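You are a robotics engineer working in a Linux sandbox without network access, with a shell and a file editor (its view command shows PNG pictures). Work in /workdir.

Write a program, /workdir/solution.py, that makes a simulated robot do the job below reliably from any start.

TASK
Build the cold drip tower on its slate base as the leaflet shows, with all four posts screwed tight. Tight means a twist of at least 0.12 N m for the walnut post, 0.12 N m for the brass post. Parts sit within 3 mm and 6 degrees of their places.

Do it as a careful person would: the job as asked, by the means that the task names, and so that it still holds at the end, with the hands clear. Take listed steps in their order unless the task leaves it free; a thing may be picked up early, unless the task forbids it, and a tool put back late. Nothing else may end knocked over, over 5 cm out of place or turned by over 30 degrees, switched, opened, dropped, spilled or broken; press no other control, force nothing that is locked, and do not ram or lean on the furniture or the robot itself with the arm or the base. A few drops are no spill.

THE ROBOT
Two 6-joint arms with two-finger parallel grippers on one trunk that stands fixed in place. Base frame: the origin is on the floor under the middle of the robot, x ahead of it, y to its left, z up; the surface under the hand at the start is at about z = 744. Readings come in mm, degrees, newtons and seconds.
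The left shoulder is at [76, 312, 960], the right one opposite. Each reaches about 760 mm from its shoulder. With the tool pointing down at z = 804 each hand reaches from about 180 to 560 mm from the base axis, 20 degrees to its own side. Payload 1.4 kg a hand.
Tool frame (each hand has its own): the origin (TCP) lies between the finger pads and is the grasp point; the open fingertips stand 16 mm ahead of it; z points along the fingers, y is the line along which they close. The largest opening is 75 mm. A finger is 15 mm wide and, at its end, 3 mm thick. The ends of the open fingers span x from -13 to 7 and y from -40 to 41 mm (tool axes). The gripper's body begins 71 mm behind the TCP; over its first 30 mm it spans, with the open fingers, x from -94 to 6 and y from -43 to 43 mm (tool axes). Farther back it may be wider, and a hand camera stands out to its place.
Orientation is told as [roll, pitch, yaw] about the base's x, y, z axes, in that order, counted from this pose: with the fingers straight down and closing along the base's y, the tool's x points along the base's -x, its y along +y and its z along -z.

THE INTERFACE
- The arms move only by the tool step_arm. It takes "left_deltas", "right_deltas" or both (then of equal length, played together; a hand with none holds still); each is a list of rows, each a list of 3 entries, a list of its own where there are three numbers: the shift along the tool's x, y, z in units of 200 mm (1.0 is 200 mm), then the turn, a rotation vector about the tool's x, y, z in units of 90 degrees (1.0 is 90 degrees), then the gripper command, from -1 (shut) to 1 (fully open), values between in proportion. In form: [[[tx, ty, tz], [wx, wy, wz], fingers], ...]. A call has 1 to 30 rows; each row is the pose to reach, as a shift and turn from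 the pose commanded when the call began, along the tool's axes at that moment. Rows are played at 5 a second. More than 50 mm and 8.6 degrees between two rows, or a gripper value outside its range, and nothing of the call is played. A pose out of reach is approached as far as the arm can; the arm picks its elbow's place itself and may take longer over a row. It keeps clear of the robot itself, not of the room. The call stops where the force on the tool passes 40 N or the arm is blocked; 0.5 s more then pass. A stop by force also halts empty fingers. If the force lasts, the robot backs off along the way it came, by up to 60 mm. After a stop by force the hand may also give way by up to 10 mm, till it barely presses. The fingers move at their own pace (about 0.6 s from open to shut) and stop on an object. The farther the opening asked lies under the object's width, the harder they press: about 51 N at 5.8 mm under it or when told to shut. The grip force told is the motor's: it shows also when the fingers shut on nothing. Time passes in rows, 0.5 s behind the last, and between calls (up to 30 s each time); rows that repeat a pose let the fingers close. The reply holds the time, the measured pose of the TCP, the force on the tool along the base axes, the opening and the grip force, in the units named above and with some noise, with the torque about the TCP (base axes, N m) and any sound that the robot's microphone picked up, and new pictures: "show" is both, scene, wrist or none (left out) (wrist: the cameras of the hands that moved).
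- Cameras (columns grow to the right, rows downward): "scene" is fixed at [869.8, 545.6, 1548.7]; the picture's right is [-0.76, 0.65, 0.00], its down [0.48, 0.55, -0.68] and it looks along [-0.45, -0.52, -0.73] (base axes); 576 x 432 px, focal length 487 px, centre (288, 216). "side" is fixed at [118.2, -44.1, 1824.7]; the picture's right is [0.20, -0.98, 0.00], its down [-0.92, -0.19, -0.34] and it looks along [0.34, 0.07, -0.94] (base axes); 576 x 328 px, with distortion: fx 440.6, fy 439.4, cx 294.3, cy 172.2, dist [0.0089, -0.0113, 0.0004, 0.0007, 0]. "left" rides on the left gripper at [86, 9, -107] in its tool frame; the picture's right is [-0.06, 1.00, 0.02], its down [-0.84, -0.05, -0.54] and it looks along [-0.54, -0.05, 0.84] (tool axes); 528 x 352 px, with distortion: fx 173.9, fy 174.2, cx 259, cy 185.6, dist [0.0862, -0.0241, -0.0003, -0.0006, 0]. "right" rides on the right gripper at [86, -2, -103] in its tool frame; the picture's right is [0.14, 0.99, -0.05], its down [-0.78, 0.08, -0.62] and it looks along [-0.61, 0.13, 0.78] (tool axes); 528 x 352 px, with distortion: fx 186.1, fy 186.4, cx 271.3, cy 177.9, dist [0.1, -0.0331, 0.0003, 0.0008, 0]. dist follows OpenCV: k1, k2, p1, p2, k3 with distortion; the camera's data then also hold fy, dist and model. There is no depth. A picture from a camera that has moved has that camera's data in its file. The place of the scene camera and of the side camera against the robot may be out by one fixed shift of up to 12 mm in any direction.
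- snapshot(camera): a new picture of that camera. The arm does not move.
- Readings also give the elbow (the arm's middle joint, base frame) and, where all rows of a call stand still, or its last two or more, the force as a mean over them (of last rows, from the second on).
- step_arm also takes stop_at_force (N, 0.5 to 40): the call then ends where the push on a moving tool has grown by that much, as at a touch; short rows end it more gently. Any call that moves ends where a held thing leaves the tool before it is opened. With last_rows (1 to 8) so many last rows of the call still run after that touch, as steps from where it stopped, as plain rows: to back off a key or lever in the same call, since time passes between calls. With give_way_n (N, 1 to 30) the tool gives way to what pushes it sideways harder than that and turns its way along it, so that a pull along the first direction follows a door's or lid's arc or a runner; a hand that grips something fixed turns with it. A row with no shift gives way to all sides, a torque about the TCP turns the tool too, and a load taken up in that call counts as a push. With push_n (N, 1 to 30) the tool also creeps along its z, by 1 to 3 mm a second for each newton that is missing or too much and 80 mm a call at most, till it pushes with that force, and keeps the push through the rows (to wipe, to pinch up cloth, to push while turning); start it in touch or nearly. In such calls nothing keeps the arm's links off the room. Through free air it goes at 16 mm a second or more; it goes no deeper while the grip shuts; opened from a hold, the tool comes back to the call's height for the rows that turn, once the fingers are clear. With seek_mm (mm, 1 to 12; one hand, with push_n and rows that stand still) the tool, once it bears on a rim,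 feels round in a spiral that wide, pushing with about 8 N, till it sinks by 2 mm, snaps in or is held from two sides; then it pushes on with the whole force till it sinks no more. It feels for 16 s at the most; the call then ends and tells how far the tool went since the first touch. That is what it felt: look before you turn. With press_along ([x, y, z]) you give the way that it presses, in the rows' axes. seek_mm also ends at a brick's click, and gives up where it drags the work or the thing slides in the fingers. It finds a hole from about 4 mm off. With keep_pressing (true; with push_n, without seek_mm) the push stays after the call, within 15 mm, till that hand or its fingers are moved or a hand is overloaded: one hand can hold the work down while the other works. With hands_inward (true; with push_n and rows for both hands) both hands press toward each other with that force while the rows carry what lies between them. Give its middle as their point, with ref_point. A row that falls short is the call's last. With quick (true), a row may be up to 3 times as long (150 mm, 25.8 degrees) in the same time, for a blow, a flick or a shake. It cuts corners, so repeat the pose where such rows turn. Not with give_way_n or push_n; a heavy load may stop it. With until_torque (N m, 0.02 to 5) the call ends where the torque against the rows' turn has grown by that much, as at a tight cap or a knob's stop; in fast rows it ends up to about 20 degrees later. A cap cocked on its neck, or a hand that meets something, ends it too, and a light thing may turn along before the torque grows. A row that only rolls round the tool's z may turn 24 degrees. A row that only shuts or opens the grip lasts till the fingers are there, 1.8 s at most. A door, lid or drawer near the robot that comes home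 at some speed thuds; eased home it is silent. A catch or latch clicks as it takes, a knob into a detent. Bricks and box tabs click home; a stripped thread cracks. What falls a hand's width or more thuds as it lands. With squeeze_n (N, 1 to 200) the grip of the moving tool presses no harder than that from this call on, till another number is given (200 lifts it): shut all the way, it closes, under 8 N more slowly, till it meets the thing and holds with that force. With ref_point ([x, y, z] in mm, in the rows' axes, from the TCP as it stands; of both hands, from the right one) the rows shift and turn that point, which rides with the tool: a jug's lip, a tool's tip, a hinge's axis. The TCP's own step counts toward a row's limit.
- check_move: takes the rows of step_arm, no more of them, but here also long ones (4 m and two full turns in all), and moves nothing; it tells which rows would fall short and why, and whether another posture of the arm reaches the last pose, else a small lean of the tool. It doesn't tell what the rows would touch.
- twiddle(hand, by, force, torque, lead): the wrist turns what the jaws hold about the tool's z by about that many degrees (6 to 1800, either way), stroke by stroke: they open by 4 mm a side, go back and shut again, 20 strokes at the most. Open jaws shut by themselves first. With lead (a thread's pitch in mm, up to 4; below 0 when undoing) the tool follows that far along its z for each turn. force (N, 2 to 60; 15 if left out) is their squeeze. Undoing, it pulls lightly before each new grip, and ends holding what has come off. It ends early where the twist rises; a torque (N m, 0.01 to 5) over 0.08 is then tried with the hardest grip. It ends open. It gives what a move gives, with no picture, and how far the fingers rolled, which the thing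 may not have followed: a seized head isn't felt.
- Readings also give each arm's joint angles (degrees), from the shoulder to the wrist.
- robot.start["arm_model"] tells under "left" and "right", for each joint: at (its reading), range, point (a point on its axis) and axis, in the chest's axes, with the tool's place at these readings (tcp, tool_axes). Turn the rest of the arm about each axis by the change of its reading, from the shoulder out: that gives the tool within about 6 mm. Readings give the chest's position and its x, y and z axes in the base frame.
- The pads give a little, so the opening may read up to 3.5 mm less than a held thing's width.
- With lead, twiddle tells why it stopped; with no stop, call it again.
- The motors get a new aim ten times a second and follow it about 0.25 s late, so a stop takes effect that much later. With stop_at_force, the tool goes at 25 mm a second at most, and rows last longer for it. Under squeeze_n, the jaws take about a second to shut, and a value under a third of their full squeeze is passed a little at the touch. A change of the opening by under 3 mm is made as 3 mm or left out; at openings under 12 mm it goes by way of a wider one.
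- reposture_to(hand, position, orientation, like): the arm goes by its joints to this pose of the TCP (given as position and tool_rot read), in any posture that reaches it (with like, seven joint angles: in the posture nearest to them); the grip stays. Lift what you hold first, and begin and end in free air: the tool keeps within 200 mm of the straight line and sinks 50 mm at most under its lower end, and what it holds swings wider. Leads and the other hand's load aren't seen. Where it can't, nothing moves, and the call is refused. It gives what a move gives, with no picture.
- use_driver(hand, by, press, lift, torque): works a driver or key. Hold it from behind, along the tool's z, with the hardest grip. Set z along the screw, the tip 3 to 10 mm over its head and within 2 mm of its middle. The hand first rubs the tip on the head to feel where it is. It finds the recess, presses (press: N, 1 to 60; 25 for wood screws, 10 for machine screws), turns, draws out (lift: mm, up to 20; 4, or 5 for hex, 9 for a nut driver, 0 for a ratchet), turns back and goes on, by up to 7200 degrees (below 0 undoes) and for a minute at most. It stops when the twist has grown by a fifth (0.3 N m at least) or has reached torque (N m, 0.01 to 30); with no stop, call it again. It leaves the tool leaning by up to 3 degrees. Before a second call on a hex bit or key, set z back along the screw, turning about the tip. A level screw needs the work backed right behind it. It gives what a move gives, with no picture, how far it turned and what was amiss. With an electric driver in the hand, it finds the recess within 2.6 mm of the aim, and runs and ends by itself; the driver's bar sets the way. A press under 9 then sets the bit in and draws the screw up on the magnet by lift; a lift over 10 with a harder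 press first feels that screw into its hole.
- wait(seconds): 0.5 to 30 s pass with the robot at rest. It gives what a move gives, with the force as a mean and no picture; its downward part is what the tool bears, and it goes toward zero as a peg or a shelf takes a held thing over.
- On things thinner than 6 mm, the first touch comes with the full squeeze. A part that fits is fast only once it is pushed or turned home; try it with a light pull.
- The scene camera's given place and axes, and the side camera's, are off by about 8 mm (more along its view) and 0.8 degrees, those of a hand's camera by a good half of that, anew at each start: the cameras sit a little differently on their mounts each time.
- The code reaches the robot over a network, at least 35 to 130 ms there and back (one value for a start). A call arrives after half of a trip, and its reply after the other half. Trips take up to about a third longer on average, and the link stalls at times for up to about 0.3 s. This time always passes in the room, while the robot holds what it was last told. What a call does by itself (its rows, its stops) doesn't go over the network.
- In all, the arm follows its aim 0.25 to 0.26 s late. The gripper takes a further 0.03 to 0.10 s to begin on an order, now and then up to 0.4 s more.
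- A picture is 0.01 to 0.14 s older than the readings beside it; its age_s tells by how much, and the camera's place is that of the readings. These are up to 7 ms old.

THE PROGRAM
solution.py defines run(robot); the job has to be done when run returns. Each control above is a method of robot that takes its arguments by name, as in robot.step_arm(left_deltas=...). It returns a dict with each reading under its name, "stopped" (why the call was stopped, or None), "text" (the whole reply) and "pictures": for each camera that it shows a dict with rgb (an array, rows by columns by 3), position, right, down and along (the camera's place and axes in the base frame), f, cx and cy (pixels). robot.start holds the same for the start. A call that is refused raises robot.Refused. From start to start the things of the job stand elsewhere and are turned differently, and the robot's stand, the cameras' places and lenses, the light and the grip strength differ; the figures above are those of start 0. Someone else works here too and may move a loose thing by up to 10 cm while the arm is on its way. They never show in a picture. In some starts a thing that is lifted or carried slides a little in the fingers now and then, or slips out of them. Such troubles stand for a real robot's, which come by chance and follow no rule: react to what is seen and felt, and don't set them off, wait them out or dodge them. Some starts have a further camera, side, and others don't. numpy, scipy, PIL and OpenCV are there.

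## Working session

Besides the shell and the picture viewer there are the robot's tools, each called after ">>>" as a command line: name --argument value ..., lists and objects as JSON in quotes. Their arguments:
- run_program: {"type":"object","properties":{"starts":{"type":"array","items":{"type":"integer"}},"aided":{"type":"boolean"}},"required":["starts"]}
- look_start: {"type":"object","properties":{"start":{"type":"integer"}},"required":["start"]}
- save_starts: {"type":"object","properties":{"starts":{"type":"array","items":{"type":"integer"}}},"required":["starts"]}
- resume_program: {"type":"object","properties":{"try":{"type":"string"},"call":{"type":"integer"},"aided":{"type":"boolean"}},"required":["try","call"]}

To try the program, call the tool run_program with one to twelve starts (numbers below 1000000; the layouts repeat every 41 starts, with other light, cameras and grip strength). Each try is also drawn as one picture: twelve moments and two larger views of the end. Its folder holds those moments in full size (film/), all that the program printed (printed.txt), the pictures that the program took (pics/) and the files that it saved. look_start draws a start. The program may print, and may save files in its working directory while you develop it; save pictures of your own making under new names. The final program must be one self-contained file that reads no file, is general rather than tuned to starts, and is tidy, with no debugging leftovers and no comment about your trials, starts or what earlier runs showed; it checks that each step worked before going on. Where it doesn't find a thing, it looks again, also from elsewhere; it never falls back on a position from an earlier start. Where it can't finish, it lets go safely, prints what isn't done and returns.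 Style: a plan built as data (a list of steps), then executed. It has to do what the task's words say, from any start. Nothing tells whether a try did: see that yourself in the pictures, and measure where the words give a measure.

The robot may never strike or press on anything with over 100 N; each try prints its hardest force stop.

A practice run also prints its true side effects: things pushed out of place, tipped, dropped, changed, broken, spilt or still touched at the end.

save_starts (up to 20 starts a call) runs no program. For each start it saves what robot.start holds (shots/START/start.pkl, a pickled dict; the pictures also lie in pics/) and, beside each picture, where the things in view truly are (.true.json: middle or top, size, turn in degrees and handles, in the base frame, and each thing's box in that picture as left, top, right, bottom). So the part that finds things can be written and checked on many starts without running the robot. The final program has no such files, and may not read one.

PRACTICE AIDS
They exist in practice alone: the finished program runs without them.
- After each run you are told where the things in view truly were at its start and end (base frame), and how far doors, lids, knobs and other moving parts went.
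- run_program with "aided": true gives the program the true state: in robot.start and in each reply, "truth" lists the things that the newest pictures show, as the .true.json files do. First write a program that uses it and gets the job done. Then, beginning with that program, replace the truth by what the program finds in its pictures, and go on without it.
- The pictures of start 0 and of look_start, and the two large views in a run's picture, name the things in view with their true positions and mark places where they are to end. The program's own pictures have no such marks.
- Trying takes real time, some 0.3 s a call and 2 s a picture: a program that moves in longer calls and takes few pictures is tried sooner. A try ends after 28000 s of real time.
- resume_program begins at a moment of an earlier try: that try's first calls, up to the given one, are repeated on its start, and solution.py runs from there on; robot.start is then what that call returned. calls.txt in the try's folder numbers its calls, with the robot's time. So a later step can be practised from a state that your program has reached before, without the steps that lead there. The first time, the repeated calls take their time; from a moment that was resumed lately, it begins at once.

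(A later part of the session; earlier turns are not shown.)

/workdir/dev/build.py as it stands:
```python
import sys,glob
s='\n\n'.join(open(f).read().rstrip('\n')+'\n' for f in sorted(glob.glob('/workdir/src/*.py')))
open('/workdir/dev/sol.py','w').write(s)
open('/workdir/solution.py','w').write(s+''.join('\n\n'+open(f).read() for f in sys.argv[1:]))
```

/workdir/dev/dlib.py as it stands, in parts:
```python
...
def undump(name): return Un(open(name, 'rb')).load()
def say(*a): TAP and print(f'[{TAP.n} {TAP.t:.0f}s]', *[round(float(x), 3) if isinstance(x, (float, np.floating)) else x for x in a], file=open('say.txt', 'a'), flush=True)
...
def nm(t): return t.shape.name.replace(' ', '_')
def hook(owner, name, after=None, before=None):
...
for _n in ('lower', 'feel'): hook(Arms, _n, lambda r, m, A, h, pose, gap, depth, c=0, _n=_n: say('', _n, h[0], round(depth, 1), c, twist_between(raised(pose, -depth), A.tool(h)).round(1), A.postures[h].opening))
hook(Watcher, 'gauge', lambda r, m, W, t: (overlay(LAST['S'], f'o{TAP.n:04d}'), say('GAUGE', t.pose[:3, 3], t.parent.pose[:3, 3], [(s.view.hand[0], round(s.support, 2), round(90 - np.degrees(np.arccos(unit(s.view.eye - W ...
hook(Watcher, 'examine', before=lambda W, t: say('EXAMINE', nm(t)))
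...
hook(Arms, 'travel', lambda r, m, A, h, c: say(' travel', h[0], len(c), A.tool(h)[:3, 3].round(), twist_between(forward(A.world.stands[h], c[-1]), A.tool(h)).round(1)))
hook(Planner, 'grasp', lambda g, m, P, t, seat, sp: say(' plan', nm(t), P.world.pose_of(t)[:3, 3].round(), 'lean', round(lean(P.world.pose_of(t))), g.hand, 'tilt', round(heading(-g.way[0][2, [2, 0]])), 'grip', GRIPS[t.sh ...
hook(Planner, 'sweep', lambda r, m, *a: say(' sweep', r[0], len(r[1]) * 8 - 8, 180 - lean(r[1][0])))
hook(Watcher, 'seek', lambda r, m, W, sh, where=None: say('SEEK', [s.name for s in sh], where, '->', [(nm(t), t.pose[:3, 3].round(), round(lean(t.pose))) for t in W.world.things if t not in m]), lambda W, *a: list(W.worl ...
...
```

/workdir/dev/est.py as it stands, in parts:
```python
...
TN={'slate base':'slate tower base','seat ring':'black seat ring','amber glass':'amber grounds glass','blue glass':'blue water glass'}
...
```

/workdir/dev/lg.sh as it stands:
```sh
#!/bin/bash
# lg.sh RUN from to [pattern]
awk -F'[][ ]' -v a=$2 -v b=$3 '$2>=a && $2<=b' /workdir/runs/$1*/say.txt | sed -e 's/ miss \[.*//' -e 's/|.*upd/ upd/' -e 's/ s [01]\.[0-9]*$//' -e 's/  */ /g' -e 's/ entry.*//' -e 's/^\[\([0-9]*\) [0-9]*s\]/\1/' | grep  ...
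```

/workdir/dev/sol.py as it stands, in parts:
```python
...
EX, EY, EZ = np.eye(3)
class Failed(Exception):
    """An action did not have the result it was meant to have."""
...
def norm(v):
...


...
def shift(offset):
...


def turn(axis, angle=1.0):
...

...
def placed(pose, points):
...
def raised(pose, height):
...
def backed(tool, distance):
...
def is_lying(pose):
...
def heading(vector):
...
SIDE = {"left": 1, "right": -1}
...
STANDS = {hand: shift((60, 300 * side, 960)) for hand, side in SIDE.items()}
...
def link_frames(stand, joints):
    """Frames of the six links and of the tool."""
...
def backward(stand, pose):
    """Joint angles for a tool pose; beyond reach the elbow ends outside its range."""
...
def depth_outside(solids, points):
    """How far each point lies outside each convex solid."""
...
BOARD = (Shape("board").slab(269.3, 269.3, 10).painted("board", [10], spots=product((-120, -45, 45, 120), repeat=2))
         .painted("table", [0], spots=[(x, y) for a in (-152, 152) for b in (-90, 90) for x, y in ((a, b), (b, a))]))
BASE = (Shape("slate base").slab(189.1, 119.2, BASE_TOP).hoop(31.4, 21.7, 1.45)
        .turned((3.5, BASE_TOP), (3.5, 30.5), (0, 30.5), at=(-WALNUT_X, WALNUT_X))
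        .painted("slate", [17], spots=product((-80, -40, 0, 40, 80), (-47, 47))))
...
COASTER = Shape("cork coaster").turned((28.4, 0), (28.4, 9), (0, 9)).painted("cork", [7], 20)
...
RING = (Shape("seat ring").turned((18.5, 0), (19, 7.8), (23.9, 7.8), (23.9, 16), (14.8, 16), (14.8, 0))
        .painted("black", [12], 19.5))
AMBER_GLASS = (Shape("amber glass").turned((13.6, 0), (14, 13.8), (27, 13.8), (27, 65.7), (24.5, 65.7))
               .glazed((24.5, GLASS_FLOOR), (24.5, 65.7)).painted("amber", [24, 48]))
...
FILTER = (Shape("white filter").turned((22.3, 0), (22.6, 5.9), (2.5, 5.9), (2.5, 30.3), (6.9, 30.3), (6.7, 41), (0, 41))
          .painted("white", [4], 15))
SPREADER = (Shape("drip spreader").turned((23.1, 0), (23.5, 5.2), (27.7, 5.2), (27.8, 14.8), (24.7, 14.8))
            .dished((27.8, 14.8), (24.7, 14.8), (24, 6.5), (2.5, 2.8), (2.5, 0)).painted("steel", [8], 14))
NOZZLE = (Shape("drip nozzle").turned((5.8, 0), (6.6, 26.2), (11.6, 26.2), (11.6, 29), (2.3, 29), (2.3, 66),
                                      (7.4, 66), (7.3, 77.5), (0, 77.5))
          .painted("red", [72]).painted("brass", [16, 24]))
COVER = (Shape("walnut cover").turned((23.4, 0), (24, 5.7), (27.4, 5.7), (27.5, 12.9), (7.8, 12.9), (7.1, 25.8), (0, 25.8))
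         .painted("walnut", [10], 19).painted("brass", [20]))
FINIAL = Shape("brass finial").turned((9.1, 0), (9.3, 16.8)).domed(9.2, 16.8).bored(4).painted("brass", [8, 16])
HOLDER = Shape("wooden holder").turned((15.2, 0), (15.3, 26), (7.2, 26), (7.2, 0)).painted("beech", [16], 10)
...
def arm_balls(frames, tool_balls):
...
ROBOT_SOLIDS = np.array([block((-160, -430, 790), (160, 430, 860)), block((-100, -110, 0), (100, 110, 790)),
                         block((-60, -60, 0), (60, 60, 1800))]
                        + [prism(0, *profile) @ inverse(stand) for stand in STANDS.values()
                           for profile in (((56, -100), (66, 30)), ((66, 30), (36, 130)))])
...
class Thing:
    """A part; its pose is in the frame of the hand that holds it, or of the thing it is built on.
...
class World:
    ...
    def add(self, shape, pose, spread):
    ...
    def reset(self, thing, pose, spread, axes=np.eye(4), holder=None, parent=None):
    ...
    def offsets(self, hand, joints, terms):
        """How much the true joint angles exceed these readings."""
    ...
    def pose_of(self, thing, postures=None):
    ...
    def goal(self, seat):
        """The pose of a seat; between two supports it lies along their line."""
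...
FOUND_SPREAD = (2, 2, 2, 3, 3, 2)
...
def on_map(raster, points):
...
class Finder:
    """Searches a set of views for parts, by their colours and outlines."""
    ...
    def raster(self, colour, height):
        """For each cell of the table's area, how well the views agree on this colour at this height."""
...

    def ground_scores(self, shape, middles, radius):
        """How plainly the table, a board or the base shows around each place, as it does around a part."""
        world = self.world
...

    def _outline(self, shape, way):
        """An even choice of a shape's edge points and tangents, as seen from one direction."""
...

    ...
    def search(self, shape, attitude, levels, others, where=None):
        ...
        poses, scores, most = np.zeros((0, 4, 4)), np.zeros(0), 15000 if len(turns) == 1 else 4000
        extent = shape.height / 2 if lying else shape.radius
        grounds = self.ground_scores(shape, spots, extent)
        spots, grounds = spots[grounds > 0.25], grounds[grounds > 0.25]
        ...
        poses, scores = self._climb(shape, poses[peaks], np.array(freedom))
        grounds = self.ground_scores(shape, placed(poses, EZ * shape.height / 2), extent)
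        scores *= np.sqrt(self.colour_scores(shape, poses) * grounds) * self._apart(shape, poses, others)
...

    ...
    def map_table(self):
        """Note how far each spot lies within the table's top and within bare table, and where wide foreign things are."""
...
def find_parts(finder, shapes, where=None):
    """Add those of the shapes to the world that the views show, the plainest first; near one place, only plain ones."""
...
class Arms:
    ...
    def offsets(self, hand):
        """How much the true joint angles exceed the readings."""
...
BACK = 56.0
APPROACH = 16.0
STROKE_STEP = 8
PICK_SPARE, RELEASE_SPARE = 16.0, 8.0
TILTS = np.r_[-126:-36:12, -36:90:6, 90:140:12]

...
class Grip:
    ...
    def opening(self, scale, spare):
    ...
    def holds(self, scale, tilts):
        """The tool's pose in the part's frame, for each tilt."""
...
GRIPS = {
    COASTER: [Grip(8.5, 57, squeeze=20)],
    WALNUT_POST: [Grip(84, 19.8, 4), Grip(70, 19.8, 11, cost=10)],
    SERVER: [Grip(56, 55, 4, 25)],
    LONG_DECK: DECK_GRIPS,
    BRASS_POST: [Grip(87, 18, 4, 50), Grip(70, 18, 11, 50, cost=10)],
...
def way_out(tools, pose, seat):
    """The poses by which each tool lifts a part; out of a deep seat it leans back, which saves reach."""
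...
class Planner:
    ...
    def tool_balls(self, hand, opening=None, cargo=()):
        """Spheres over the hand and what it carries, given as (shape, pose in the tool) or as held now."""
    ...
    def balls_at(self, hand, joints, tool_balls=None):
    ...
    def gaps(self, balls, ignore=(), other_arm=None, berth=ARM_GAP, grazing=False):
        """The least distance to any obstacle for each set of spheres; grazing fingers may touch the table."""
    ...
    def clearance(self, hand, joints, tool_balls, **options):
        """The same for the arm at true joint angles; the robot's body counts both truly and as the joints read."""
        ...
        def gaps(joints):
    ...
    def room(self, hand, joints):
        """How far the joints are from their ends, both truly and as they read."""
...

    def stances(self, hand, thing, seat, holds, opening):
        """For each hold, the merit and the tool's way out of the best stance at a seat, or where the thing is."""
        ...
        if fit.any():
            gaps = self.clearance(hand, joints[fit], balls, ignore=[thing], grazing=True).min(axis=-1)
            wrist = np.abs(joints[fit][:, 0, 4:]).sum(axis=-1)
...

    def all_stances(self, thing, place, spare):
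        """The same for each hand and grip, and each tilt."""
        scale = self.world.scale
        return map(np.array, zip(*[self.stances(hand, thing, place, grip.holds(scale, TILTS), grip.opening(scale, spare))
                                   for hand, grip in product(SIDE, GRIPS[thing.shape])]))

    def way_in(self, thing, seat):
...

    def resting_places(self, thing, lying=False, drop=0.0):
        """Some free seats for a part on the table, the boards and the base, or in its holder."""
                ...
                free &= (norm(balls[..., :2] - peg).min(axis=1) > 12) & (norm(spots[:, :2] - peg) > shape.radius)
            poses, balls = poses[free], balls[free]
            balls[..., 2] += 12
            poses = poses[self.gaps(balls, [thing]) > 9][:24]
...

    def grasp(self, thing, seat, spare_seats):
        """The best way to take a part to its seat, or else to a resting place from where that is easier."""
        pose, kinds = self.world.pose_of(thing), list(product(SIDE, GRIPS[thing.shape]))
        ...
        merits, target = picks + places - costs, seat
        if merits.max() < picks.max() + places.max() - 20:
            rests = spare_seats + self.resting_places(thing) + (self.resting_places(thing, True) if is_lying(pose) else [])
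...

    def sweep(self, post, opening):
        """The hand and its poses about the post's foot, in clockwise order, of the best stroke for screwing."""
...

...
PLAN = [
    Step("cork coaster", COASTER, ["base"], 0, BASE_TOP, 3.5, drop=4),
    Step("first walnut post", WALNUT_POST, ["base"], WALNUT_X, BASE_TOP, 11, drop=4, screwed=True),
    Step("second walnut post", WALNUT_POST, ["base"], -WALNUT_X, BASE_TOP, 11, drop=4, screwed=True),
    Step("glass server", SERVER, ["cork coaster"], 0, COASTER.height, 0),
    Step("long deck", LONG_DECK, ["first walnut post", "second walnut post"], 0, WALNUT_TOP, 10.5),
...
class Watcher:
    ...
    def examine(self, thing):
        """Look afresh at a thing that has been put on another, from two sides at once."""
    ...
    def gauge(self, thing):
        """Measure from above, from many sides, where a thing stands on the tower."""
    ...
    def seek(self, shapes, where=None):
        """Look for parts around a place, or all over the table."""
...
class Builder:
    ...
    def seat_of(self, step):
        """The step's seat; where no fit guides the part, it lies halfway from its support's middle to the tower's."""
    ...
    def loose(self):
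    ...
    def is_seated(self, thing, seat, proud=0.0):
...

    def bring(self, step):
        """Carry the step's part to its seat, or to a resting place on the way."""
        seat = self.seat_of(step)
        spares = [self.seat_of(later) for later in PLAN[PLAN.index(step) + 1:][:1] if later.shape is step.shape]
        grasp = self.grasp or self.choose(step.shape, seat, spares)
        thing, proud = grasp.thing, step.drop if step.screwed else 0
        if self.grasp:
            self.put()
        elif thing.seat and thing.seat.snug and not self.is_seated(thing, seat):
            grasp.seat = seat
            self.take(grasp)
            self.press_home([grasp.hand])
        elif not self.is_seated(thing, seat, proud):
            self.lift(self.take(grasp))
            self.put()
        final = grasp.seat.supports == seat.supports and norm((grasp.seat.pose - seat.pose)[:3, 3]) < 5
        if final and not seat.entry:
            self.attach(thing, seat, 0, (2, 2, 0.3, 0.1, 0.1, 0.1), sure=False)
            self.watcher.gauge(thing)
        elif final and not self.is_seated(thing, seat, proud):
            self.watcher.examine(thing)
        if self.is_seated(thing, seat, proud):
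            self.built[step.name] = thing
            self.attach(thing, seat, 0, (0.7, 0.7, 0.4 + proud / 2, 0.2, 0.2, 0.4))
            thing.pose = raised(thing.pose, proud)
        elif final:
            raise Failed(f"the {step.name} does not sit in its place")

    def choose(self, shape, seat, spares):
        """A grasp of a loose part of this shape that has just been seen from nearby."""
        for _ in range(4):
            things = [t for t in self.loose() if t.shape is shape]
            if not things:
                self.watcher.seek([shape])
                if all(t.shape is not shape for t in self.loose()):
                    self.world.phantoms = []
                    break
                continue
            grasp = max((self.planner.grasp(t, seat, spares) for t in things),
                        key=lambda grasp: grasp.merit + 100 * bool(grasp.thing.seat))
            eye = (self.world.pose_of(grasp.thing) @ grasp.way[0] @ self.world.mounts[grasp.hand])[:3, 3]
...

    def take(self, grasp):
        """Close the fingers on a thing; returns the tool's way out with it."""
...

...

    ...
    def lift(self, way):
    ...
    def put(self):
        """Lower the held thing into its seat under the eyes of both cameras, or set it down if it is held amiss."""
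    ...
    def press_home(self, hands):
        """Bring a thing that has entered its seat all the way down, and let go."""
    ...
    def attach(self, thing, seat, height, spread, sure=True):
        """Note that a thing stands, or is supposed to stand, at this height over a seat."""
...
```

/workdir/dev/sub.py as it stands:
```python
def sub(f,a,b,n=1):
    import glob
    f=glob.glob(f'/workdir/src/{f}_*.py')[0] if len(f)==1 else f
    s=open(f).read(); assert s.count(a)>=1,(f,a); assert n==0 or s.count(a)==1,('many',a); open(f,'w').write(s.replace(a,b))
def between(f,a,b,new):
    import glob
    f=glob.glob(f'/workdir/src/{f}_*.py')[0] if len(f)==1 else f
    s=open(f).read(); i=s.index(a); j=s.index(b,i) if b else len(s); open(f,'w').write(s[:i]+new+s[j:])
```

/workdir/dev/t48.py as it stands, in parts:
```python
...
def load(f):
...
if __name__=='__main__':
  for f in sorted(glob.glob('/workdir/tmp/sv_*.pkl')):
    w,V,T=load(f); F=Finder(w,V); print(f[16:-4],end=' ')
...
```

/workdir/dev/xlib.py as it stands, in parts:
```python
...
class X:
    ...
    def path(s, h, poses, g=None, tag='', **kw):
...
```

```bash
cd /workdir; python3 - <<'E'
import sys; sys.path.insert(0,'/workdir/dev')
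from sub import *
between('d','    def ground_scores(','    def _outline(','''    def ground_scores(self, shape, middles):
        """How likely a place is: away from foreign things, and for a small part with plain ground around it."""
        world = self.world
        if world.top is None or not shape.round:
            return np.ones(len(middles))
        scores = np.where(on_map(world.foreign, middles), 0.35, 1)
        if shape.height < 30:
            ground = np.maximum(self.raster("table", world.table), self.raster("board", world.table + BOARD.height))
            circles = middles[:, None, :2] + turn(EZ, np.arange(0, 360, 20))[:, :2, 0] * (shape.radius + 12)
            shown = np.where(norm(circles - world.base.pose[:2, 3]) < 90, 0.5, on_map(ground, circles))
            scores *= np.minimum(shown.mean(axis=1) / 0.4, 1)
        return scores

''')
sub('d','''        extent = shape.height / 2 if lying else shape.radius
''','')
sub('d','self.ground_scores(shape, spots, extent)','self.ground_scores(shape, spots)')
sub('d','EZ * shape.height / 2), extent)','EZ * shape.height / 2))')
E
python3 dev/build.py; cd dev; cat > t62.py <<'E'
"""re-find parts on cached surveys"""
from t48 import *
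import re
from multiprocessing import Pool
exec(os.environ.get('X',''))
def job(f):
    w,V,T=load(f); F=Finder(w,V); w.things=[t for t in w.things if t.shape in (BASE,BOARD)]; w.clutter=None; F.map_table(); S={}
    old=F.search
    def search(sh,*a):
        r=old(sh,*a); S.update({id(p):(s,p) for s,p in r}); return r
    F.search=search; add=w.add
    def add2(sh,p,sp): t=add(sh,p,sp); t.sc=S[id(p)][0]; return t
    w.add=add2
    find_parts(F,[p.shape for p in PLAN]+[HOLDER]); mid=lambda t:placed(t.pose,EZ*t.shape.height/2)
    for n,x in re.findall(r'plan (\w+_post) \[(.*?)\] lean 0',open(f'/workdir/runs/{f[16:-4]}/say.txt').read()): T.append((n.replace('_',' '),np.array(x.split(),float)+(0,0,57)))
    real=lambda t:min([norm(mid(t)-c) for n,c in T if n==TN.get(t.shape.name,t.shape.name)],default=0)<15
    bad=[f'{nm(t)}{t.pose[:2,3].round()}{"L"*int(is_lying(t.pose))}{t.sc:.2f}' for t in w.things if t.shape in GRIPS and not real(t)]
    weak=[f'{nm(t)}{t.sc:.2f}' for t in w.things[3:] if real(t) and t.sc<.38]
    print(f[25:-4],len(w.things),'PH',*bad,'WEAK',*weak,flush=True)
Pool(2).map(job,[f for f in sorted(glob.glob('/workdir/tmp/sv_*.pkl'))[::-1] if not sys.argv[1:] or f.split('start')[1][:-4] in sys.argv[1:]],1)
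E
python3 t62.py > ../tmp/t62.txt 2>&1 & sleep 1; cd ..; bash dev/lg.sh 024_start193 895 950 | cut -c1-170; bash dev/lg.sh 024_start171 1672 1735 'plan|obs|settle|SEEK|FAIL' | cut -c1-150
```

```text
897 follow l 2 [ 0.4 -0.2 1.1 -0.1 -0.2 -0.2] tz -0.1
899 follow l 7 [ 0.2 -0.5 0.6 -0.1 -0.3 -0. ] tz -0.08
900 obs l brass_post=0.78 long_deck=0.87 upd [-0. 0.1 -0.5 -0. -0. 0. ]
900 EXAMINE brass_post
902 travel l 2 [452. 69. 957.] [-1. -1.5 1. -0.2 -0.1 0.1]
904 travel r 2 [335. 47. 951.] [-3.9 0.8 -2. -0.1 0.1 0.2]
906 obs lr brass_post=0.86 long_deck=0.87 upd [-1.4 0.9 2.3 -0.2 -0.2 -0. ]
906 MISFIT brass_post free [-0. 0.2 0.3] askew 0.2
906 DONE first brass post 337 s
906 STEP second brass post
906 plan brass_post [ 294. -445. 749.] lean 88 left tilt -126 grip 0 merit -inf 
908 travel r 2 [ 260. -459. 1001.] [-0.5 1.4 0.5 0. 0. 0.5]
910 travel l 2 [ 241. -320. 860.] [-0.1 -5. 4. -1.5 -0.4 -0.2]
911 obs l brass_post=0.74 upd [-1.2 1.5 -1.8 0.7 0.5 -0.2]
913 travel l 1 [ 285. -293. 865.] [ 0.5 1.6 -0.6 0.3 -0. 0.3]
916 travel l 1 [ 319. -281. 862.] [-2.8 -1.2 1.4 -0.2 -0.3 -0.1]
919 travel l 1 [ 289. -314. 845.] [-1.1 0.9 -4.6 0.4 0.4 -0.1]
920 ENDS brass_post [np.float64(0.91), np.float64(0.91)] FLIPPED
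920 plan brass_post [ 276. -321. 755.] lean 90 right tilt -102 grip 1 merit -84.3 RELAY
924 travel l 2 [ 260. 459. 1000.] [-0.4 -0.9 0.1 -0.1 -0.1 -0.3]
930 travel r 2 [ 274. -375. 821.] [ 1.4 3.1 1.8 0.7 -0.3 0.3]
931 obs r brass_post=0.60 upd [-1.5 -4.5 -0. -0.2 -0.1 1. ]
933 follow r 7 [ 1.9 1.8 2.6 0. -0.4 0.2] tz -0.07
935 settle r [ 2.1 0.7 1.9 0.1 -0.5 0.2]
936 obs r brass_post=0.64 upd [ 0.5 -0.7 -0.6 -0.1 -0.1 -0.1]
938 follow r 6 [ 0.8 1.7 1. -0. -0.1 0.5] tz -0.02
940 settle r [ 2.5 2.1 1.6 0.2 -0.5 0.1]
942 settle r [ 1.8 0.6 1.5 0. -0.5 -0.1]
944 settle r [ 2. 0.3 1.5 0.2 -0.6 -0.2]
946 grip r 0 {'squeeze_n': 50} -> 0.0 41.8
946 FAILED the fingers did not close on the brass post in carry_out>bring>take
950 follow r 10 [-0.3 -0.4 -0. 0.2 0. -0.8] tz 0.1
950 plan brass_post [ 275. -326. 755.] lean 90 left tilt -126 grip 0 merit -inf 
1672 obs l seat_ring=0.91 upd [ 0.1 -0.8 -0.5 0.1 0. 0. ]
1672 plan seat_ring [212. 289. 759.] lean 0 left tilt -42 grip 1 merit -29.8 
1679 obs l seat_ring=0.98 upd [ 0.1 0.3 0. 0. -0. -0. ]
1683 settle l [0.2 1.2 0. 0.2 0.1 0.2]
1684 obs l seat_ring=0.99 upd [ 0.2 0.1 0.2 0. -0. -0. ]
1688 settle l [-0.5 -4.6 8.4 -2.5 0.8 1.3]
1690 settle l [-1. -5.1 8.5 -2.6 0.9 1.3]
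1692 settle l [-0.9 -5.2 8.6 -2.5 0.7 1.2]
1694 settle l [-0.7 -4.1 6.9 -2. 0.7 0.8]
1696 settle l [-0.5 -3.4 6.9 -1.8 0.8 0.8]
1696 FAILED the fingers did not get round the seat ring in carry_out>bring>take
1698 plan seat_ring [213. 289. 759.] lean 1 left tilt 36 grip 2 merit -27.9 
1701 obs l seat_ring=0.24 upd [ 0.2 -0. -0. 0. -0. -0. ]
1704 obs l seat_ring=0.49 upd [-0.4 -2.8 0.1 -0. -0. -0. ]
1713 obs r seat_ring=0.30 upd [ 0.1 0.1 -0. 0. 0. 0. ]
1731 SEEK ['seat ring'] [212.57 289.14 767.4 ] -> []
```

```bash
cd /workdir; sed -n '/^def gripper_hulls/,$p' src/b_shapes.py; sed -n '/^def forward/,$p' src/a_geometry.py; cat dev/ck.py
```

```text
def gripper_hulls(opening):
    """Corner points of the convex pieces of the gripper that its own camera sees."""
    hulls = [np.array(list(product((-94, 8), (-48, 48), (-92, -53)))),
             np.array(list(product((-70, -14), (-30, 30), (-135, -92))))]
    for side in (1, -1):
        root = list(product((-94, 7), (3, 25), (-70, -50)))
        for corners in (np.r_[FINGER_INNER, FINGER_OUTER, FINGER_BACK, [(-72, 3, -55)]], root):
            hulls.append((corners + EY * opening / 2) * (1, side, 1))
    return hulls


def ball_row(start, end, count):
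    return np.linspace(start, end, count)


FINGER_BALLS = np.concatenate([
    ball_row((4, 1.4, 14, 2), (-4, 1.4, 14, 2), 3), ball_row((3.5, 2, 8.5, 2.6), (-9, 1.5, 8.5, 2.4), 4),
    ball_row((2.5, 2.6, 2, 3.3), (-15, 1.8, 2, 2.7), 4), ball_row((2, 3.3, -5.5, 4), (-21, 2.2, -5.5, 3.2), 4),
    ball_row((0.5, 4.5, -14, 5.2), (-28, 3, -14, 4), 4), ball_row((-1, 7, -24, 7), (-36, 4, -24, 5.5), 4),
    ball_row((-3, 10, -37, 9.5), (-46, 7, -37, 7.5), 4), ball_row((-4, 15, -55, 11), (-82, 12, -60, 10), 5)])
BODY_BALLS = np.concatenate(
    [ball_row((x, -30, -74, 14), (x, 30, -74, 14), 4) for x in (-8, -80)]
    + [ball_row((-26, y, -74, 14), (-62, y, -74, 14), 3) for y in (-30, 30)]
    + [list(product((1, -89), (-38, 38), [-68], [7])), ball_row((-44, 0, -100, 31), (-44, 0, -180, 31), 4),
       [(-80, 0, -98, 16)]])
ARM_BALLS = [(1, ball_row((0, 0, 90, 50), (0, 0, 264, 55), 3)),
             (2, ball_row((30, 0, 55, 48), (245, 0, 60, 42), 5)),
             (3, np.array([(35, 0, 0, 38), (74, 0, 62, 42), (35, 0, 50, 36)]))]


def hand_balls(opening, camera):
    """Spheres (x, y, z, radius) that cover the gripper and its camera, in the tool's frame."""
    finger = FINGER_BALLS + (0, opening / 2, 0, 0)
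    housing = placed(camera, (0, 6, -12))
    bracket = ball_row((-10, 0, -122, 6), (*housing, 6), 8)[:-1]
    return np.r_[finger, finger * (1, -1, 1, 1), BODY_BALLS, bracket, [(*housing, 18)]]


HAND_BALL_COUNT = len(hand_balls(0, np.eye(4)))


def moved_balls(pose, balls):
    centres = placed(pose, balls[:, :3])
    return np.concatenate([centres, np.broadcast_to(balls[:, 3:], centres.shape[:-1] + (1,))], axis=-1)


def arm_balls(frames, tool_balls):
    return np.concatenate([moved_balls(frames[..., link, :, :], balls)
                           for link, balls in ARM_BALLS + [(6, tool_balls)]], axis=-2)
def forward(stand, joints):
    return link_frames(stand, joints)[..., 6, :, :]


def backward(stand, pose):
    """Joint angles for a tool pose; beyond reach the elbow ends outside its range."""
    wrist = inverse(stand) @ pose @ inverse(FLANGE)
    centre = wrist[..., :3, 3]
    swing = heading(centre)
    m = turn(EZ, -swing) @ wrist
    pitch = np.arctan2(-m[..., 2, 0], m[..., 0, 0])
    x = norm(centre[..., :2]) - LINKS[1, 0] - LINKS[4, 0] * np.cos(pitch)
    z = centre[..., 2] + LINKS[4, 0] * np.sin(pitch)
    upper, lower = norm(LINKS[2]), norm(LINKS[3])
    bend = np.arccos(np.clip((x * x + z * z - upper ** 2 - lower ** 2) / (2 * upper * lower), -1, 1))
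    lift = np.arctan2(x, z) - np.arctan2(lower * np.sin(bend), upper + lower * np.cos(bend))
    elbow = bend - np.arctan2(LINKS[3, 0], LINKS[3, 2])
    return np.stack([swing * RAD, lift, elbow, pitch - lift - elbow,
                     np.arcsin(np.clip(m[..., 1, 0], -1, 1)),
                     np.arctan2(-m[..., 1, 2], m[..., 1, 1])], axis=-1) / RAD


def joint_room(joints):
    return np.minimum(joints - JOINT_LOW, JOINT_HIGH - joints).min(axis=-1)


def jacobian(frames):
    """Twist of the tool for one degree at each joint."""
    axes = np.einsum("kij,kj->ki", frames[:6, :3, :3], JOINT_AXES)
    return np.r_[np.cross(axes, frames[6, :3, 3] - frames[:6, :3, 3]).T * RAD, axes.T]


def gravity_torques(joints):
    frames = link_frames(np.eye(4), joints)
    levers = np.cross(np.einsum("kij,kj->ki", frames[:6, :3, :3], JOINT_AXES), EZ)
    torques = np.zeros(6)
    for link, mass, centre in LINK_MASSES:
        moments = np.sum((placed(frames[link], centre) - frames[:6, :3, 3]) * levers, axis=1)
        torques[:link + 1] += 0.00981 * mass * moments[:link + 1]
    return torques


def read_pose(hand, reply):
    roll, pitch, yaw = reply[hand + "_tool_rot"]
    attitude = turn(EZ, yaw) @ turn(EY, pitch) @ turn(EX, roll) @ turn(EY, 180)
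    return shift(reply[hand + "_position"]) @ attitude


def read_joints(hand, reply):
    """The joint readings, sharpened by the finer reading of the tool's pose."""
    told, side = reply[hand + "_joint angles"], SIDE[hand]
    joints = np.array([-side * told[0], told[1], told[3] - 90, told[4],
                       side * (told[5] - 90), -side * told[6]])
    weights = np.repeat([0.3, 1.0], 3)
    frames = link_frames(STANDS[hand], joints)
    slope = jacobian(frames) * weights[:, None]
    miss = twist_between(frames[6], read_pose(hand, reply)) * weights
    return joints + np.linalg.solve(slope.T @ slope + np.eye(6), slope.T @ miss)
import sys,os; os.environ['OMP_NUM_THREADS']=os.environ['OPENBLAS_NUM_THREADS']='1'
sys.path.insert(0,'/workdir/dev')
exec(open('/workdir/dev/sol.py').read()); exec(open('/workdir/dev/dlib.py').read())
from view import grid
```

```bash
cd /workdir/dev; cat > t66.py <<'E'
"""which constraint binds for a pick"""
from ck import *
for k in sys.argv[2:]:
    b=undump(sorted(glob.glob(f'/workdir/runs/*start{k}/c0*.pkl'))[0]); w,P=b.world,b.planner; t=[t for t in w.things if t.shape.name==sys.argv[1]][0]; print(k,t.pose[:3,3],w.scale,w.stands['right'][:3,3],b.arms.offsets('right'),w.table)
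    g=GRIPS[t.shape][0]; TI=np.arange(-90,91,6); AZ=np.arange(-180,180,5)
    for h in SIDE:
        balls=P.tool_balls(h,g.opening(w.scale,PICK_SPARE)); tools=t.pose@turn(EZ,AZ-heading(t.pose[:,0]))@g.holds(w.scale,TI)[:,None]
        J=backward(w.stands[h],np.concatenate([way_out(tools,t.pose,None),backed(tools[:,:,None],(BACK/2,BACK))],axis=2)); room=P.room(h,J); ok=room[...,0]>0; I=np.argwhere(ok); J=J[ok]; room=room[ok]
        if not len(J): continue
        c=P.clearance(h,J,balls,ignore=[t],grazing=True); things=P.gaps(P.balls_at(h,J,balls),ignore=[t],grazing=True)
        def body(a): B=arm_balls(link_frames(STANDS[h],a),balls)[3:]; d=depth_outside(ROBOT_SOLIDS,B[:,:3])-B[:,3:]; i=np.unravel_index(d.argmin(),d.shape); return f'{d.min():.0f}@ball{i[0]-8}/{len(balls)}s{i[1]}'
        for i in np.argsort(-np.minimum(c[:,0],room[:,0]))[:5]: print(' ',h,'tilt',TI[I[i,0]],'az',AZ[I[i,1]],'J',J[i,0].round(),'room',room[i].round(),'c',c[i].round(),'th',things[i].min().round(),body(J[i,0]),body(J[i,0]-b.arms.offsets(h)))
E
python3 t66.py "cork coaster" 168 173; cat ../tmp/t62.txt
```

```text
168 [ 207.38 -191.96  745.11] 0.9172232634227554 [  58.83 -300.92  962.03] [-0.46  1.17  0.02 -0.81  0.62  1.96] 735.637992256722
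  left tilt -12 az 10 J [-65.  84. -72.  81. -12. -74.] room [ 2. -2. -2. -2. -3.] c [-2.  9. 22.  7. 22.] th -2.0 14@ball94/95s0 9@ball94/95s0
  left tilt -6 az 5 J [-67.  83. -70.  80.  -6. -72.] room [ 4. -2. -2. -2. -2.] c [-4. 18. 28. 19. 28.] th 8.0 7@ball94/95s0 2@ball94/95s0
  left tilt -6 az 10 J [-67.  77. -58.  73.  -7. -77.] room [14.  9.  3.  7. -2.] c [-4. 14. 27. 16. 25.] th 4.0 7@ball94/95s0 2@ball94/95s0
  left tilt 42 az -150 J [-64.  65. -32.  54. -43.  85.] room [33. 29. 26. 27. 21.] c [-5. -1.  8. -5. -5.] th -5.0 1@ball63/95s0 3@ball63/95s0
  left tilt -6 az 15 J [-66.  73. -51.  69.  -7. -81.] room [18. 14.  9. 13.  6.] c [-5. 10. 24. 12. 25.] th -1.0 7@ball94/95s0 1@ball94/95s0
  right tilt -12 az -5 J [24. 26. 47. 29.  7. 29.] room [38. 39. 40. 40. 43.] c [-2.  9. 24.  9. 25.] th -2.0 4@ball94/95s0 7@ball94/95s0
  right tilt -12 az 0 J [26. 26. 46. 30.  6. 25.] room [39. 40. 41. 41. 43.] c [-3. 15. 28. 14. 28.] th -1.0 3@ball94/95s0 7@ball94/95s0
  right tilt -12 az 5 J [27. 27. 45. 30.  5. 21.] room [40. 40. 42. 42. 43.] c [-3. 15. 28. 14. 28.] th -1.0 3@ball94/95s0 7@ball94/95s0
  right tilt -12 az 10 J [29. 27. 45. 31.  5. 18.] room [40. 41. 42. 43. 42.] c [-3. 10. 24.  9. 25.] th -2.0 3@ball94/95s0 7@ball94/95s0
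  right tilt -42 az 70 J [ 52.  53.  18.  60. -11. -15.] room [27. 24. 21. 21. 15.] c [-5. -2. -1.  4. 11.] th -5.0 4@ball27/95s0 5@ball27/95s0
173 [ 199.25 -280.31  741.27] 0.9591032568282929 [  66.04 -297.97  953.84] [ 0.2   0.11  0.5   0.79 -0.53 -3.04] 731.838962593366
  left tilt -48 az 40 J [ -61.   89.  -64.   53.  -48. -106.] room [10. 10. 11. 13. 14.] c [ -8.  -8.  -8. -12.  -7.] th -12.0 21@ball11/95s0 23@ball7/95s0
  left tilt 54 az -125 J [-66.  66. -24.  13. -44.  43.] room [44. 44. 44. 42. 41.] c [-8. -1.  2.  0. 11.] th -8.0 0@ball63/95s0 4@ball63/95s0
  left tilt 54 az -120 J [-67.  63. -18.   6. -41.  37.] room [47. 47. 47. 46. 44.] c [-9. -4. -1.  3. 17.] th -3.0 -3@ball63/95s0 1@ball63/95s0
  left tilt -48 az 45 J [ -61.   79.  -42.   36.  -46. -114.] room [3. 3. 3. 6. 9.] c [ -9.  -9.  -8. -10.  -1.] th -10.0 19@ball11/95s0 22@ball11/95s0
  left tilt 54 az -135 J [-65.  74. -42.  33. -50.  57.] room [32. 31. 30. 35. 36.] c [ -9.  -1.   5. -10.  -3.] th -10.0 7@ball63/95s0 10@ball63/95s0
  right tilt -6 az -30 J [-4. 12. 63. 21.  3. 26.] room [22. 23. 25. 24. 28.] c [-4. -5. -6. -4. -4.] th -1.0 2@ball94/95s5 9@ball59/95s0
  right tilt -12 az 5 J [ 7. 20. 55. 28.  0.  2.] room [30. 31. 32. 32. 36.] c [-4. -4. -5.  2.  6.] th -4.0 4@ball94/95s5 7@ball94/95s5
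  right tilt -12 az 0 J [ 5. 20. 55. 28.  1.  5.] room [30. 31. 32. 32. 36.] c [-4. -5. -7.  0.  5.] th -3.0 2@ball94/95s5 6@ball94/95s5
  right tilt -12 az -5 J [ 3. 19. 56. 28.  2.  8.] room [29. 30. 32. 32. 36.] c [-5. -6. -7. -1.  4.] th -3.0 1@ball94/95s5 6@ball94/95s5
  right tilt -12 az -10 J [ 1. 19. 56. 28.  2. 11.] room [29. 30. 32. 32. 35.] c [-5. -7. -8. -1.  3.] th -3.0 1@ball94/95s5 6@ball94/95s5
204 22 PH WEAK drip_spreader0.36
200 21 PH WEAK
```

```bash
cd /workdir/dev; cat > t67.py <<'E'
"""least x at which a lone part can be picked"""
from ck import *
import json
exec(os.environ.get('X',''))
b=undump(sorted(glob.glob(f'/workdir/runs/*start173/c0*.pkl'))[0]); w,P=b.world,b.planner; w.base.pose=shift((600,300,735)); w.scale=1.0
for sh in (COASTER,RING,FILTER,NOZZLE,COVER,SPREADER,FINIAL,AMBER_GLASS):
    out=[]
    for y in range(-480,1,60):
        for x in range(160,240,8):
            t=Thing(sh,shift((x,y,735)),w.base.slot); w.things=[t]; m,_=P.all_stances(t,None,PICK_SPARE)
            if m.max()>-35: break
        out.append(f'{x}/{TILTS[m.max(0).argmax()]}')
    print(f'{sh.name:14}',*out,flush=True)
E
python3 t67.py; ls ../shots | wc -l; python3 - <<'E'
import glob,json,collections
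M=collections.defaultdict(set)
for f in glob.glob('/workdir/shots/*/pics/*.true.json'):
    d=json.load(open(f)); d=d['things'] if isinstance(d,dict) and 'things' in d else d
    for x in d:
        if 'centre' in x and x['centre'][0]<215: M[x['name']].add((int(x['centre'][0]),int(x['centre'][1]),int(f.split('/')[3])%41))
for k,v in M.items(): print(k,sorted(v)[:9])
E
cat ../tmp/t62.txt
```

```text
cork coaster   160/-18 160/-24 184/-12 184/-24 184/-18 184/-12 176/-18 176/-12 176/-12
seat ring      160/-12 160/-24 184/-24 184/-24 168/-18 168/-18 168/-30 168/-24 168/-24
white filter   160/0 184/-6 184/-18 184/-30 184/54 176/0 176/0 176/-6 176/-6
drip nozzle    160/0 184/0 184/-18 184/-30 184/48 176/6 176/0 176/0 176/0
walnut cover   160/-6 184/-6 184/-12 184/-24 184/-18 176/-6 176/-6 176/-6 176/-6
drip spreader  160/-18 160/-24 184/-12 184/-24 184/-18 176/-6 176/-12 176/-12 176/-12
brass finial   160/-12 184/-6 184/-12 184/-24 184/-18 176/-6 176/-6 176/-6 176/-6
amber glass    160/0 160/-24 184/-18 192/-24 184/-24 176/0 176/0 176/0 176/0
53
long deck [(194, 366, 18), (205, 273, 30), (206, 187, 1)]
white filter [(182, -381, 9), (200, -299, 4), (202, -305, 2)]
black seat ring [(183, 403, 30), (192, 462, 32), (207, 414, 17), (210, 310, 6)]
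cork coaster [(196, -279, 9), (204, -193, 4)]
walnut cover [(199, -391, 14), (203, 365, 4), (203, 366, 4), (204, -458, 9)]
drip nozzle [(183, -404, 13)]
204 22 PH WEAK drip_spreader0.36
200 21 PH WEAK
196 22 PH WEAK brass_finial0.36
193 22 PH WEAK drip_nozzle0.38 wooden_holder0.22
191 22 PH WEAK glass_server0.31
189 22 PH WEAK wooden_holder0.34
177 22 PH WEAK
173 22 PH walnut_post[396.  86.]0.68 WEAK walnut_cover0.37 wooden_holder0.36
```

```bash
cd /workdir; python3 - <<'E'
import sys; sys.path.insert(0,'/workdir/dev')
from sub import *
sub('f','def stances(self, hand, thing, seat, holds, opening):','def stances(self, hand, thing, seat, holds, opening, ignore=()):')
sub('f','balls, ignore=[thing], grazing=True).min(axis=-1)','balls, ignore=[thing, *ignore], grazing=True).min(axis=-1)')
sub('f','def all_stances(self, thing, place, spare):','def all_stances(self, thing, place, spare, ignore=()):')
sub('f','''        return map(np.array, zip(*[self.stances(hand, thing, place, grip.holds(scale, TILTS), grip.opening(scale, spare))
                                   for hand, grip in product(SIDE, GRIPS[thing.shape])]))
''','''        found = [self.stances(hand, thing, place, grip.holds(scale, TILTS), grip.opening(scale, spare), ignore)
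                 for hand, grip in product(SIDE, GRIPS[thing.shape])]
        return [np.array(column) for column in zip(*found)]
''')
sub('f','def resting_places(self, thing, lying=False, drop=0.0):','def resting_places(self, thing, lying=False, drop=0.0, berth=-np.inf):')
sub('f','''            poses, balls = poses[free], balls[free]
''','''            for other in world.things:
                if other.shape is not BOARD and not other.holder:
                    free &= norm((spots - world.pose_of(other)[:3, 3])[:, :2]) > other.shape.radius + berth
            poses, balls = poses[free], balls[free]
''')
sub('f','def grasp(self, thing, seat, spare_seats):','def grasp(self, thing, seat, spare_seats=None):')
sub('f','''        """The best way to take a part to its seat, or else to a resting place from where that is easier."""''',
'''        """The best way to take a part to a seat; with spare seats, also to a place from where that is easier."""''')
sub('f','        if merits.max() < picks.max() + places.max() - 20:','        if spare_seats is not None and merits.max() < picks.max() + places.max() - 20:')
sub('f','''    def sweep(self''','''    def clearing(self, thing, neighbours):
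        """If a part stands too cramped, a grasp that sets the most hindering of its neighbours aside."""
        def ease(*gone):
            return self.all_stances(thing, None, PICK_SPARE, gone)[0].max()

        cramped, pose = ease(), self.world.pose_of(thing)
        if cramped < ease(*neighbours) - CRAMPED:
            nearest = sorted(neighbours, key=lambda t: norm((self.world.pose_of(t) - pose)[:2, 3]) - t.shape.height)[:4]
            for other, berth in product(sorted(nearest, key=ease, reverse=True), (110, 60)):
                grasps = [self.grasp(other, rest) for rest in self.resting_places(other, berth=berth)]
                if any(grasp.merit > max(cramped, -2 * CRAMPED) for grasp in grasps):
                    return max(grasps, key=lambda grasp: grasp.merit)
        return None

    def sweep(self''')
sub('f','STROKE_STEP = 8\n','STROKE_STEP = 8\nCRAMPED = 35.0\n')
between('i','    def bring(self, step):','    def take(self','''    def bring(self, step):
        """Carry the step's part to its seat or to a resting place on the way, or set aside a part that hinders this."""
        seat = self.seat_of(step)
        spares = [self.seat_of(later) for later in PLAN[PLAN.index(step) + 1:][:1] if later.shape is step.shape]
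        grasp = self.grasp or self.choose(step.shape, seat, spares)
        thing, proud = grasp.thing, step.drop if step.screwed else 0
        if self.grasp:
            self.put()
        elif thing.seat and thing.seat.snug and not self.is_seated(thing, seat):
            grasp.seat = seat
            self.take(grasp)
            self.press_home([grasp.hand])
        elif not self.is_seated(thing, seat, proud):
            self.lift(self.take(grasp))
            self.put()
        final = grasp.seat.supports == seat.supports and norm((grasp.seat.pose - seat.pose)[:3, 3]) < 5
        if final and not seat.entry:
            self.attach(thing, seat, 0, (2, 2, 0.3, 0.1, 0.1, 0.1), sure=False)
            self.watcher.gauge(thing)
        elif final and not self.is_seated(thing, seat, proud):
            self.watcher.examine(thing)
        if thing.shape is not step.shape:
            self.world.reset(thing, self.world.pose_of(thing), FOUND_SPREAD)
        elif self.is_seated(thing, seat, proud):
            self.built[step.name] = thing
            self.attach(thing, seat, 0, (0.7, 0.7, 0.4 + proud / 2, 0.2, 0.2, 0.4))
            thing.pose = raised(thing.pose, proud)
        elif final:
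            raise Failed(f"the {step.name} does not sit in its place")

    def inspect(self, grasp):
        eye = (self.world.pose_of(grasp.thing) @ grasp.way[0] @ self.world.mounts[grasp.hand])[:3, 3]
        return self.watcher.inspect(grasp.thing, grasp.hand, [eye], self.loose())

    def choose(self, shape, seat, spares):
        """A grasp of a loose part of this shape, or of one in its way, that has just been seen from nearby."""
        for _ in range(4):
            things = [t for t in self.loose() if t.shape is shape]
            if not things:
                self.watcher.seek([shape])
                if all(t.shape is not shape for t in self.loose()):
                    self.world.phantoms = []
                    break
                continue
            grasp = max((self.planner.grasp(t, seat, spares) for t in things),
                        key=lambda grasp: grasp.merit + 100 * bool(grasp.thing.seat))
            if self.inspect(grasp):
                aside = self.planner.clearing(grasp.thing, [t for t in self.loose() if t is not grasp.thing])
                if not aside:
                    return self.planner.grasp(grasp.thing, seat, spares)
                if self.inspect(aside):
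                    return self.planner.grasp(aside.thing, aside.seat)
        raise Failed(f"the {shape.name} was not found")

''')
sub('/workdir/dev/dlib.py',"lambda g, m, P, t, seat, sp: say(' plan'","lambda g, m, P, t, seat, sp=None: sp is not None and say(' plan'")
sub('/workdir/dev/dlib.py',"hook(Planner, 'sweep'","hook(Planner, 'clearing', lambda g, m, P, t, N: g and say('ASIDE', nm(g.thing), g.hand, P.world.goal(g.seat)[:3, 3].round(), g.merit))\nhook(Planner, 'sweep'")
sub('/workdir/dev/dlib.py',"round(s.support, 2), round(90","f'{s.support:.2f}', round(90")
E
cat tmp/t62.txt; python3 dev/t54.py "glass server" '024*' | cut -c1-200; bash dev/lg.sh 024_start196 640 1160 'MISFIT|FAIL|SETD|GAUGE|plan|lower' | cut -c1-110 | head -70
```

```text
204 22 PH WEAK drip_spreader0.36
200 21 PH WEAK
196 22 PH WEAK brass_finial0.36
193 22 PH WEAK drip_nozzle0.38 wooden_holder0.22
191 22 PH WEAK glass_server0.31
189 22 PH WEAK wooden_holder0.34
177 22 PH WEAK
173 22 PH walnut_post[396.  86.]0.68 WEAK walnut_cover0.37 wooden_holder0.36
171 22 PH WEAK
168 22 PH walnut_post[423. 177.]0.53 WEAK wooden_holder0.33
205 22 PH WEAK brass_finial0.28 glass_server0.36
154 22 PH WEAK brass_finial0.33 glass_server0.37
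147 22 PH WEAK brass_finial0.28
139 22 PH brass_finial[570. 526.]0.44 WEAK drip_spreader0.35
134 22 PH WEAK brass_finial0.37
131 22 PH brass_finial[604. 286.]L0.21 WEAK drip_spreader0.34 glass_server0.36
129 22 PH WEAK wooden_holder0.36
128 22 PH WEAK brass_finial0.29
start168 
start171 532 h [-0.6 -1.5 5.3] 0.5 T[0, -2] 1 | 540 h [ 0.8 0.8 -0.8] 0.9 T[0, 0] 0 | 576 f [-0.5 0.4 -0.1] 0.1 T[0, 0] 0
start173 
start177 549 h [-0.8 0.4 7.7] 0.1 T[-2, 0] 1 | 553 h [-0.1 0.6 0.2] 0.2 T[-2, 0] 1 | 589 f [-0.2 0.2 0.1] 0.0 T[-2, 0] 0
start189 728 f [ 1.3 1.1 -0. ] 0.3 T[-1, 1] 0 | 731 f [0.1 0.3 0.5] 0.4 T[-1, 1] 0 | 757 f [-0.7 0.9 0.2] 0.2 T[-1, 1] 0
start191 622 h [-1.7 -0.7 4.4] 0.5 T[-2, -1] 1 | 630 h [ 0.3 1.3 -0.2] 0.4 T[-1, 0] 0 | 666 f [-0.6 0.2 0.2] 0.1 T[-1, 0] 0
start193 540 h [-2.5 -1.1 6.7] 1.1 T[-3, -1] 1 | 548 h [-0.8 0.8 1.3] 0.6 T[-2, 1] 1 | 584 f [-1. 0.9 0.5] 0.2 T[-1, 1] 0
start196 1338 h [-1.9 0.7 7.1] 0.7 T[-2, 2] 1 | 1346 h [ 0.9 0.1 -1.2] 0.4 T[0, 1] 0 | 1380 f [-0.2 0.1 0.1] 0.2 T[0, 1] 0
start200 635 h [-1.4 -1.3 5.5] 0.2 T[-1, 0] 0 | 643 h [-1.2 -0.4 1.9] 0.7 T[0, 1] 1 | 679 f [-0.7 0.1 0.5] 0.1 T[0, 1] 0
start204 736 h [-2. 2.6 4.4] 0.1 T[-2, 1] 1 | 744 h [0.1 1.3 0.2] 0.7 T[0, -1] 0 | 782 f [-0.2 0.3 0. ] 0.1 T[0, -1] 0
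655 MISFIT glass_server held [-0.6 -1.9 5.7] askew 0.6
661 lower r 1.5 0 [-1.4 0. 4.2 -0. -0. 0.1] 54.0
663 MISFIT glass_server held [-0.7 0.2 2. ] askew 1.2
697 GAUGE [-0.41 -1.86 8.95] [-0.35 -0.14 19.34] [('l', np.float64(0.76), 79), ('l', np.float64(0.63), 26), ('
697 MISFIT glass_server free [ 0.4 -2.1 0.1] askew 0.9
697 FAILED the glass server does not sit in its place in carry_out>bring
697 plan glass_server [301. 60. 766.] lean 1 right tilt 24 grip 0 merit -4.2 
703 plan glass_server [299. 61. 767.] lean 3 right tilt 30 grip 0 merit -4.8 
703 MISFIT glass_server free [-2.3 -1.3 0.1] askew 3.1
739 MISFIT glass_server held [-0. -4.7 5.8] askew 1.3
745 lower r 1.5 0 [0.5 0. 4. 0.4 0.1 0. ] 53.4
747 MISFIT glass_server held [-1. 1.4 2.3] askew 0.3
751 MISFIT glass_server held [-1.4 -3.1 5. ] askew 0.9
757 lower r 1.5 0 [ 1.3 1.7 4.3 0.6 -0.2 -0. ] 53.4
759 MISFIT glass_server held [1.3 1.5 2.7] askew 0.1
767 MISFIT glass_server held [ 1. -1.5 7.9] askew 1.0
773 lower r 1.5 0 [ 0.2 1.1 4.4 0.4 -0.1 0. ] 53.4
775 MISFIT glass_server held [0. 1.9 2.5] askew 0.4
779 MISFIT glass_server held [-0.5 -3. 7. ] askew 0.6
785 lower r 1.5 0 [ 1.8 0.6 4.1 0.4 -0.2 -0.1] 53.4
787 MISFIT glass_server held [1.6 1.6 2.2] askew 0.4
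795 MISFIT glass_server held [-0.8 -1. 7.3] askew 0.7
797 lower r 1.5 0 [ 1.1 1.4 4.5 0.4 -0.3 -0. ] 53.4
799 MISFIT glass_server held [-0.1 1.8 3.1] askew 0.6
803 MISFIT glass_server held [0.8 0.1 8. ] askew 0.1
805 lower r 1.5 0 [ 0.6 1.7 4.6 0.5 -0.3 0.1] 53.4
807 MISFIT glass_server held [0.4 2.1 2.8] askew 0.2
807 FAILED the glass server did not go into its place in carry_out>bring>put>enter
811 SETDOWN
826 MISFIT glass_server held [ 1. 0.6 10. ] askew 0.6
828 lower r 4.2 0 [ 0.9 1.4 7. 0.4 -0.8 0.2] 53.2
830 MISFIT glass_server held [1.4 2.1 3.3] askew 0.9
836 plan glass_server [551. -56. 737.] lean 1 right tilt 24 grip 0 merit -2.6 
841 plan glass_server [551. -56. 738.] lean 1 right tilt 24 grip 0 merit 0.8 
877 MISFIT glass_server held [-0.8 -0.2 9.1] askew 0.4
879 lower r 1.5 0 [-1. 0.5 4. 0.2 -0. 0.1] 53.8
881 MISFIT glass_server held [-0.1 1.4 1.9] askew 1.4
885 MISFIT glass_server held [ 0. -3.6 7.1] askew 0.9
891 lower r 1.5 0 [-0.6 1.5 4.3 0.2 -0.1 -0.1] 53.8
893 MISFIT glass_server held [-0.8 2.1 2.7] askew 0.6
901 MISFIT glass_server held [-1.7 -2. 8.2] askew 2.8
907 lower r 1.5 0 [-0. 0.7 4.2 0.3 0.1 -0.1] 53.8
909 MISFIT glass_server held [0.6 2.8 1. ] askew 2.4
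913 MISFIT glass_server held [-1.9 -1.9 6.3] askew 0.2
919 lower r 1.5 0 [ 1.8 2.3 3.6 0.2 -0.2 0.1] 53.8
921 MISFIT glass_server held [1.4 1.8 2.8] askew 0.8
929 MISFIT glass_server held [ 1.8 -0.7 6.7] askew 0.8
935 lower r 1.5 0 [ 0.9 0.8 4.1 0.2 -0.2 0. ] 53.8
937 MISFIT glass_server held [1.7 2.8 0.8] askew 1.1
941 MISFIT glass_server held [0.3 0.8 7.8] askew 0.2
943 lower r 1.5 0 [ 0.2 1.5 2.5 0.4 -0.1 0. ] 53.8
945 MISFIT glass_server held [1.1 2.9 0.3] askew 0.7
945 FAILED the glass server did not go into its place in carry_out>bring>put>enter
964 MISFIT glass_server held [0.2 0.8 8. ] askew 0.8
966 lower r 1.5 0 [-0.6 0.5 3.9 0.4 -0.1 -0.2] 53.8
968 MISFIT glass_server held [-1.4 1.2 2.9] askew 0.3
972 MISFIT glass_server held [-0.9 -1. 7. ] askew 0.5
974 lower r 1.5 0 [-0.8 1.5 4.1 0.3 -0.1 -0.1] 53.8
976 MISFIT glass_server held [-0. 1.8 2.8] askew 0.6
984 MISFIT glass_server held [-1.3 1.4 8.8] askew 1.2
990 lower r 1.5 0 [-0.6 2.2 3.5 0.4 -0.1 0. ] 53.8
992 MISFIT glass_server held [0. 2.2 2.7] askew 0.3
996 MISFIT glass_server held [ 0.3 -0.5 8.6] askew 0.3
998 lower r 1.5 0 [ 0.5 2.4 3.7 0.5 -0.3 0.1] 53.8
1000 MISFIT glass_server held [1. 2.8 2.5] askew 0.3
1008 MISFIT glass_server held [-1. 0. 6.5] askew 1.2
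1010 lower r 1.5 0 [ 1.9 1. 3.8 0.4 -0. -0.2] 53.8
1012 MISFIT glass_server held [1.5 2.9 1.2] askew 1.0
1016 MISFIT glass_server held [-0.3 -0.1 7.4] askew 0.5
1018 lower r 1.5 0 [ 0.9 0.8 2.7 0.1 -0.1 -0.1] 53.8
```

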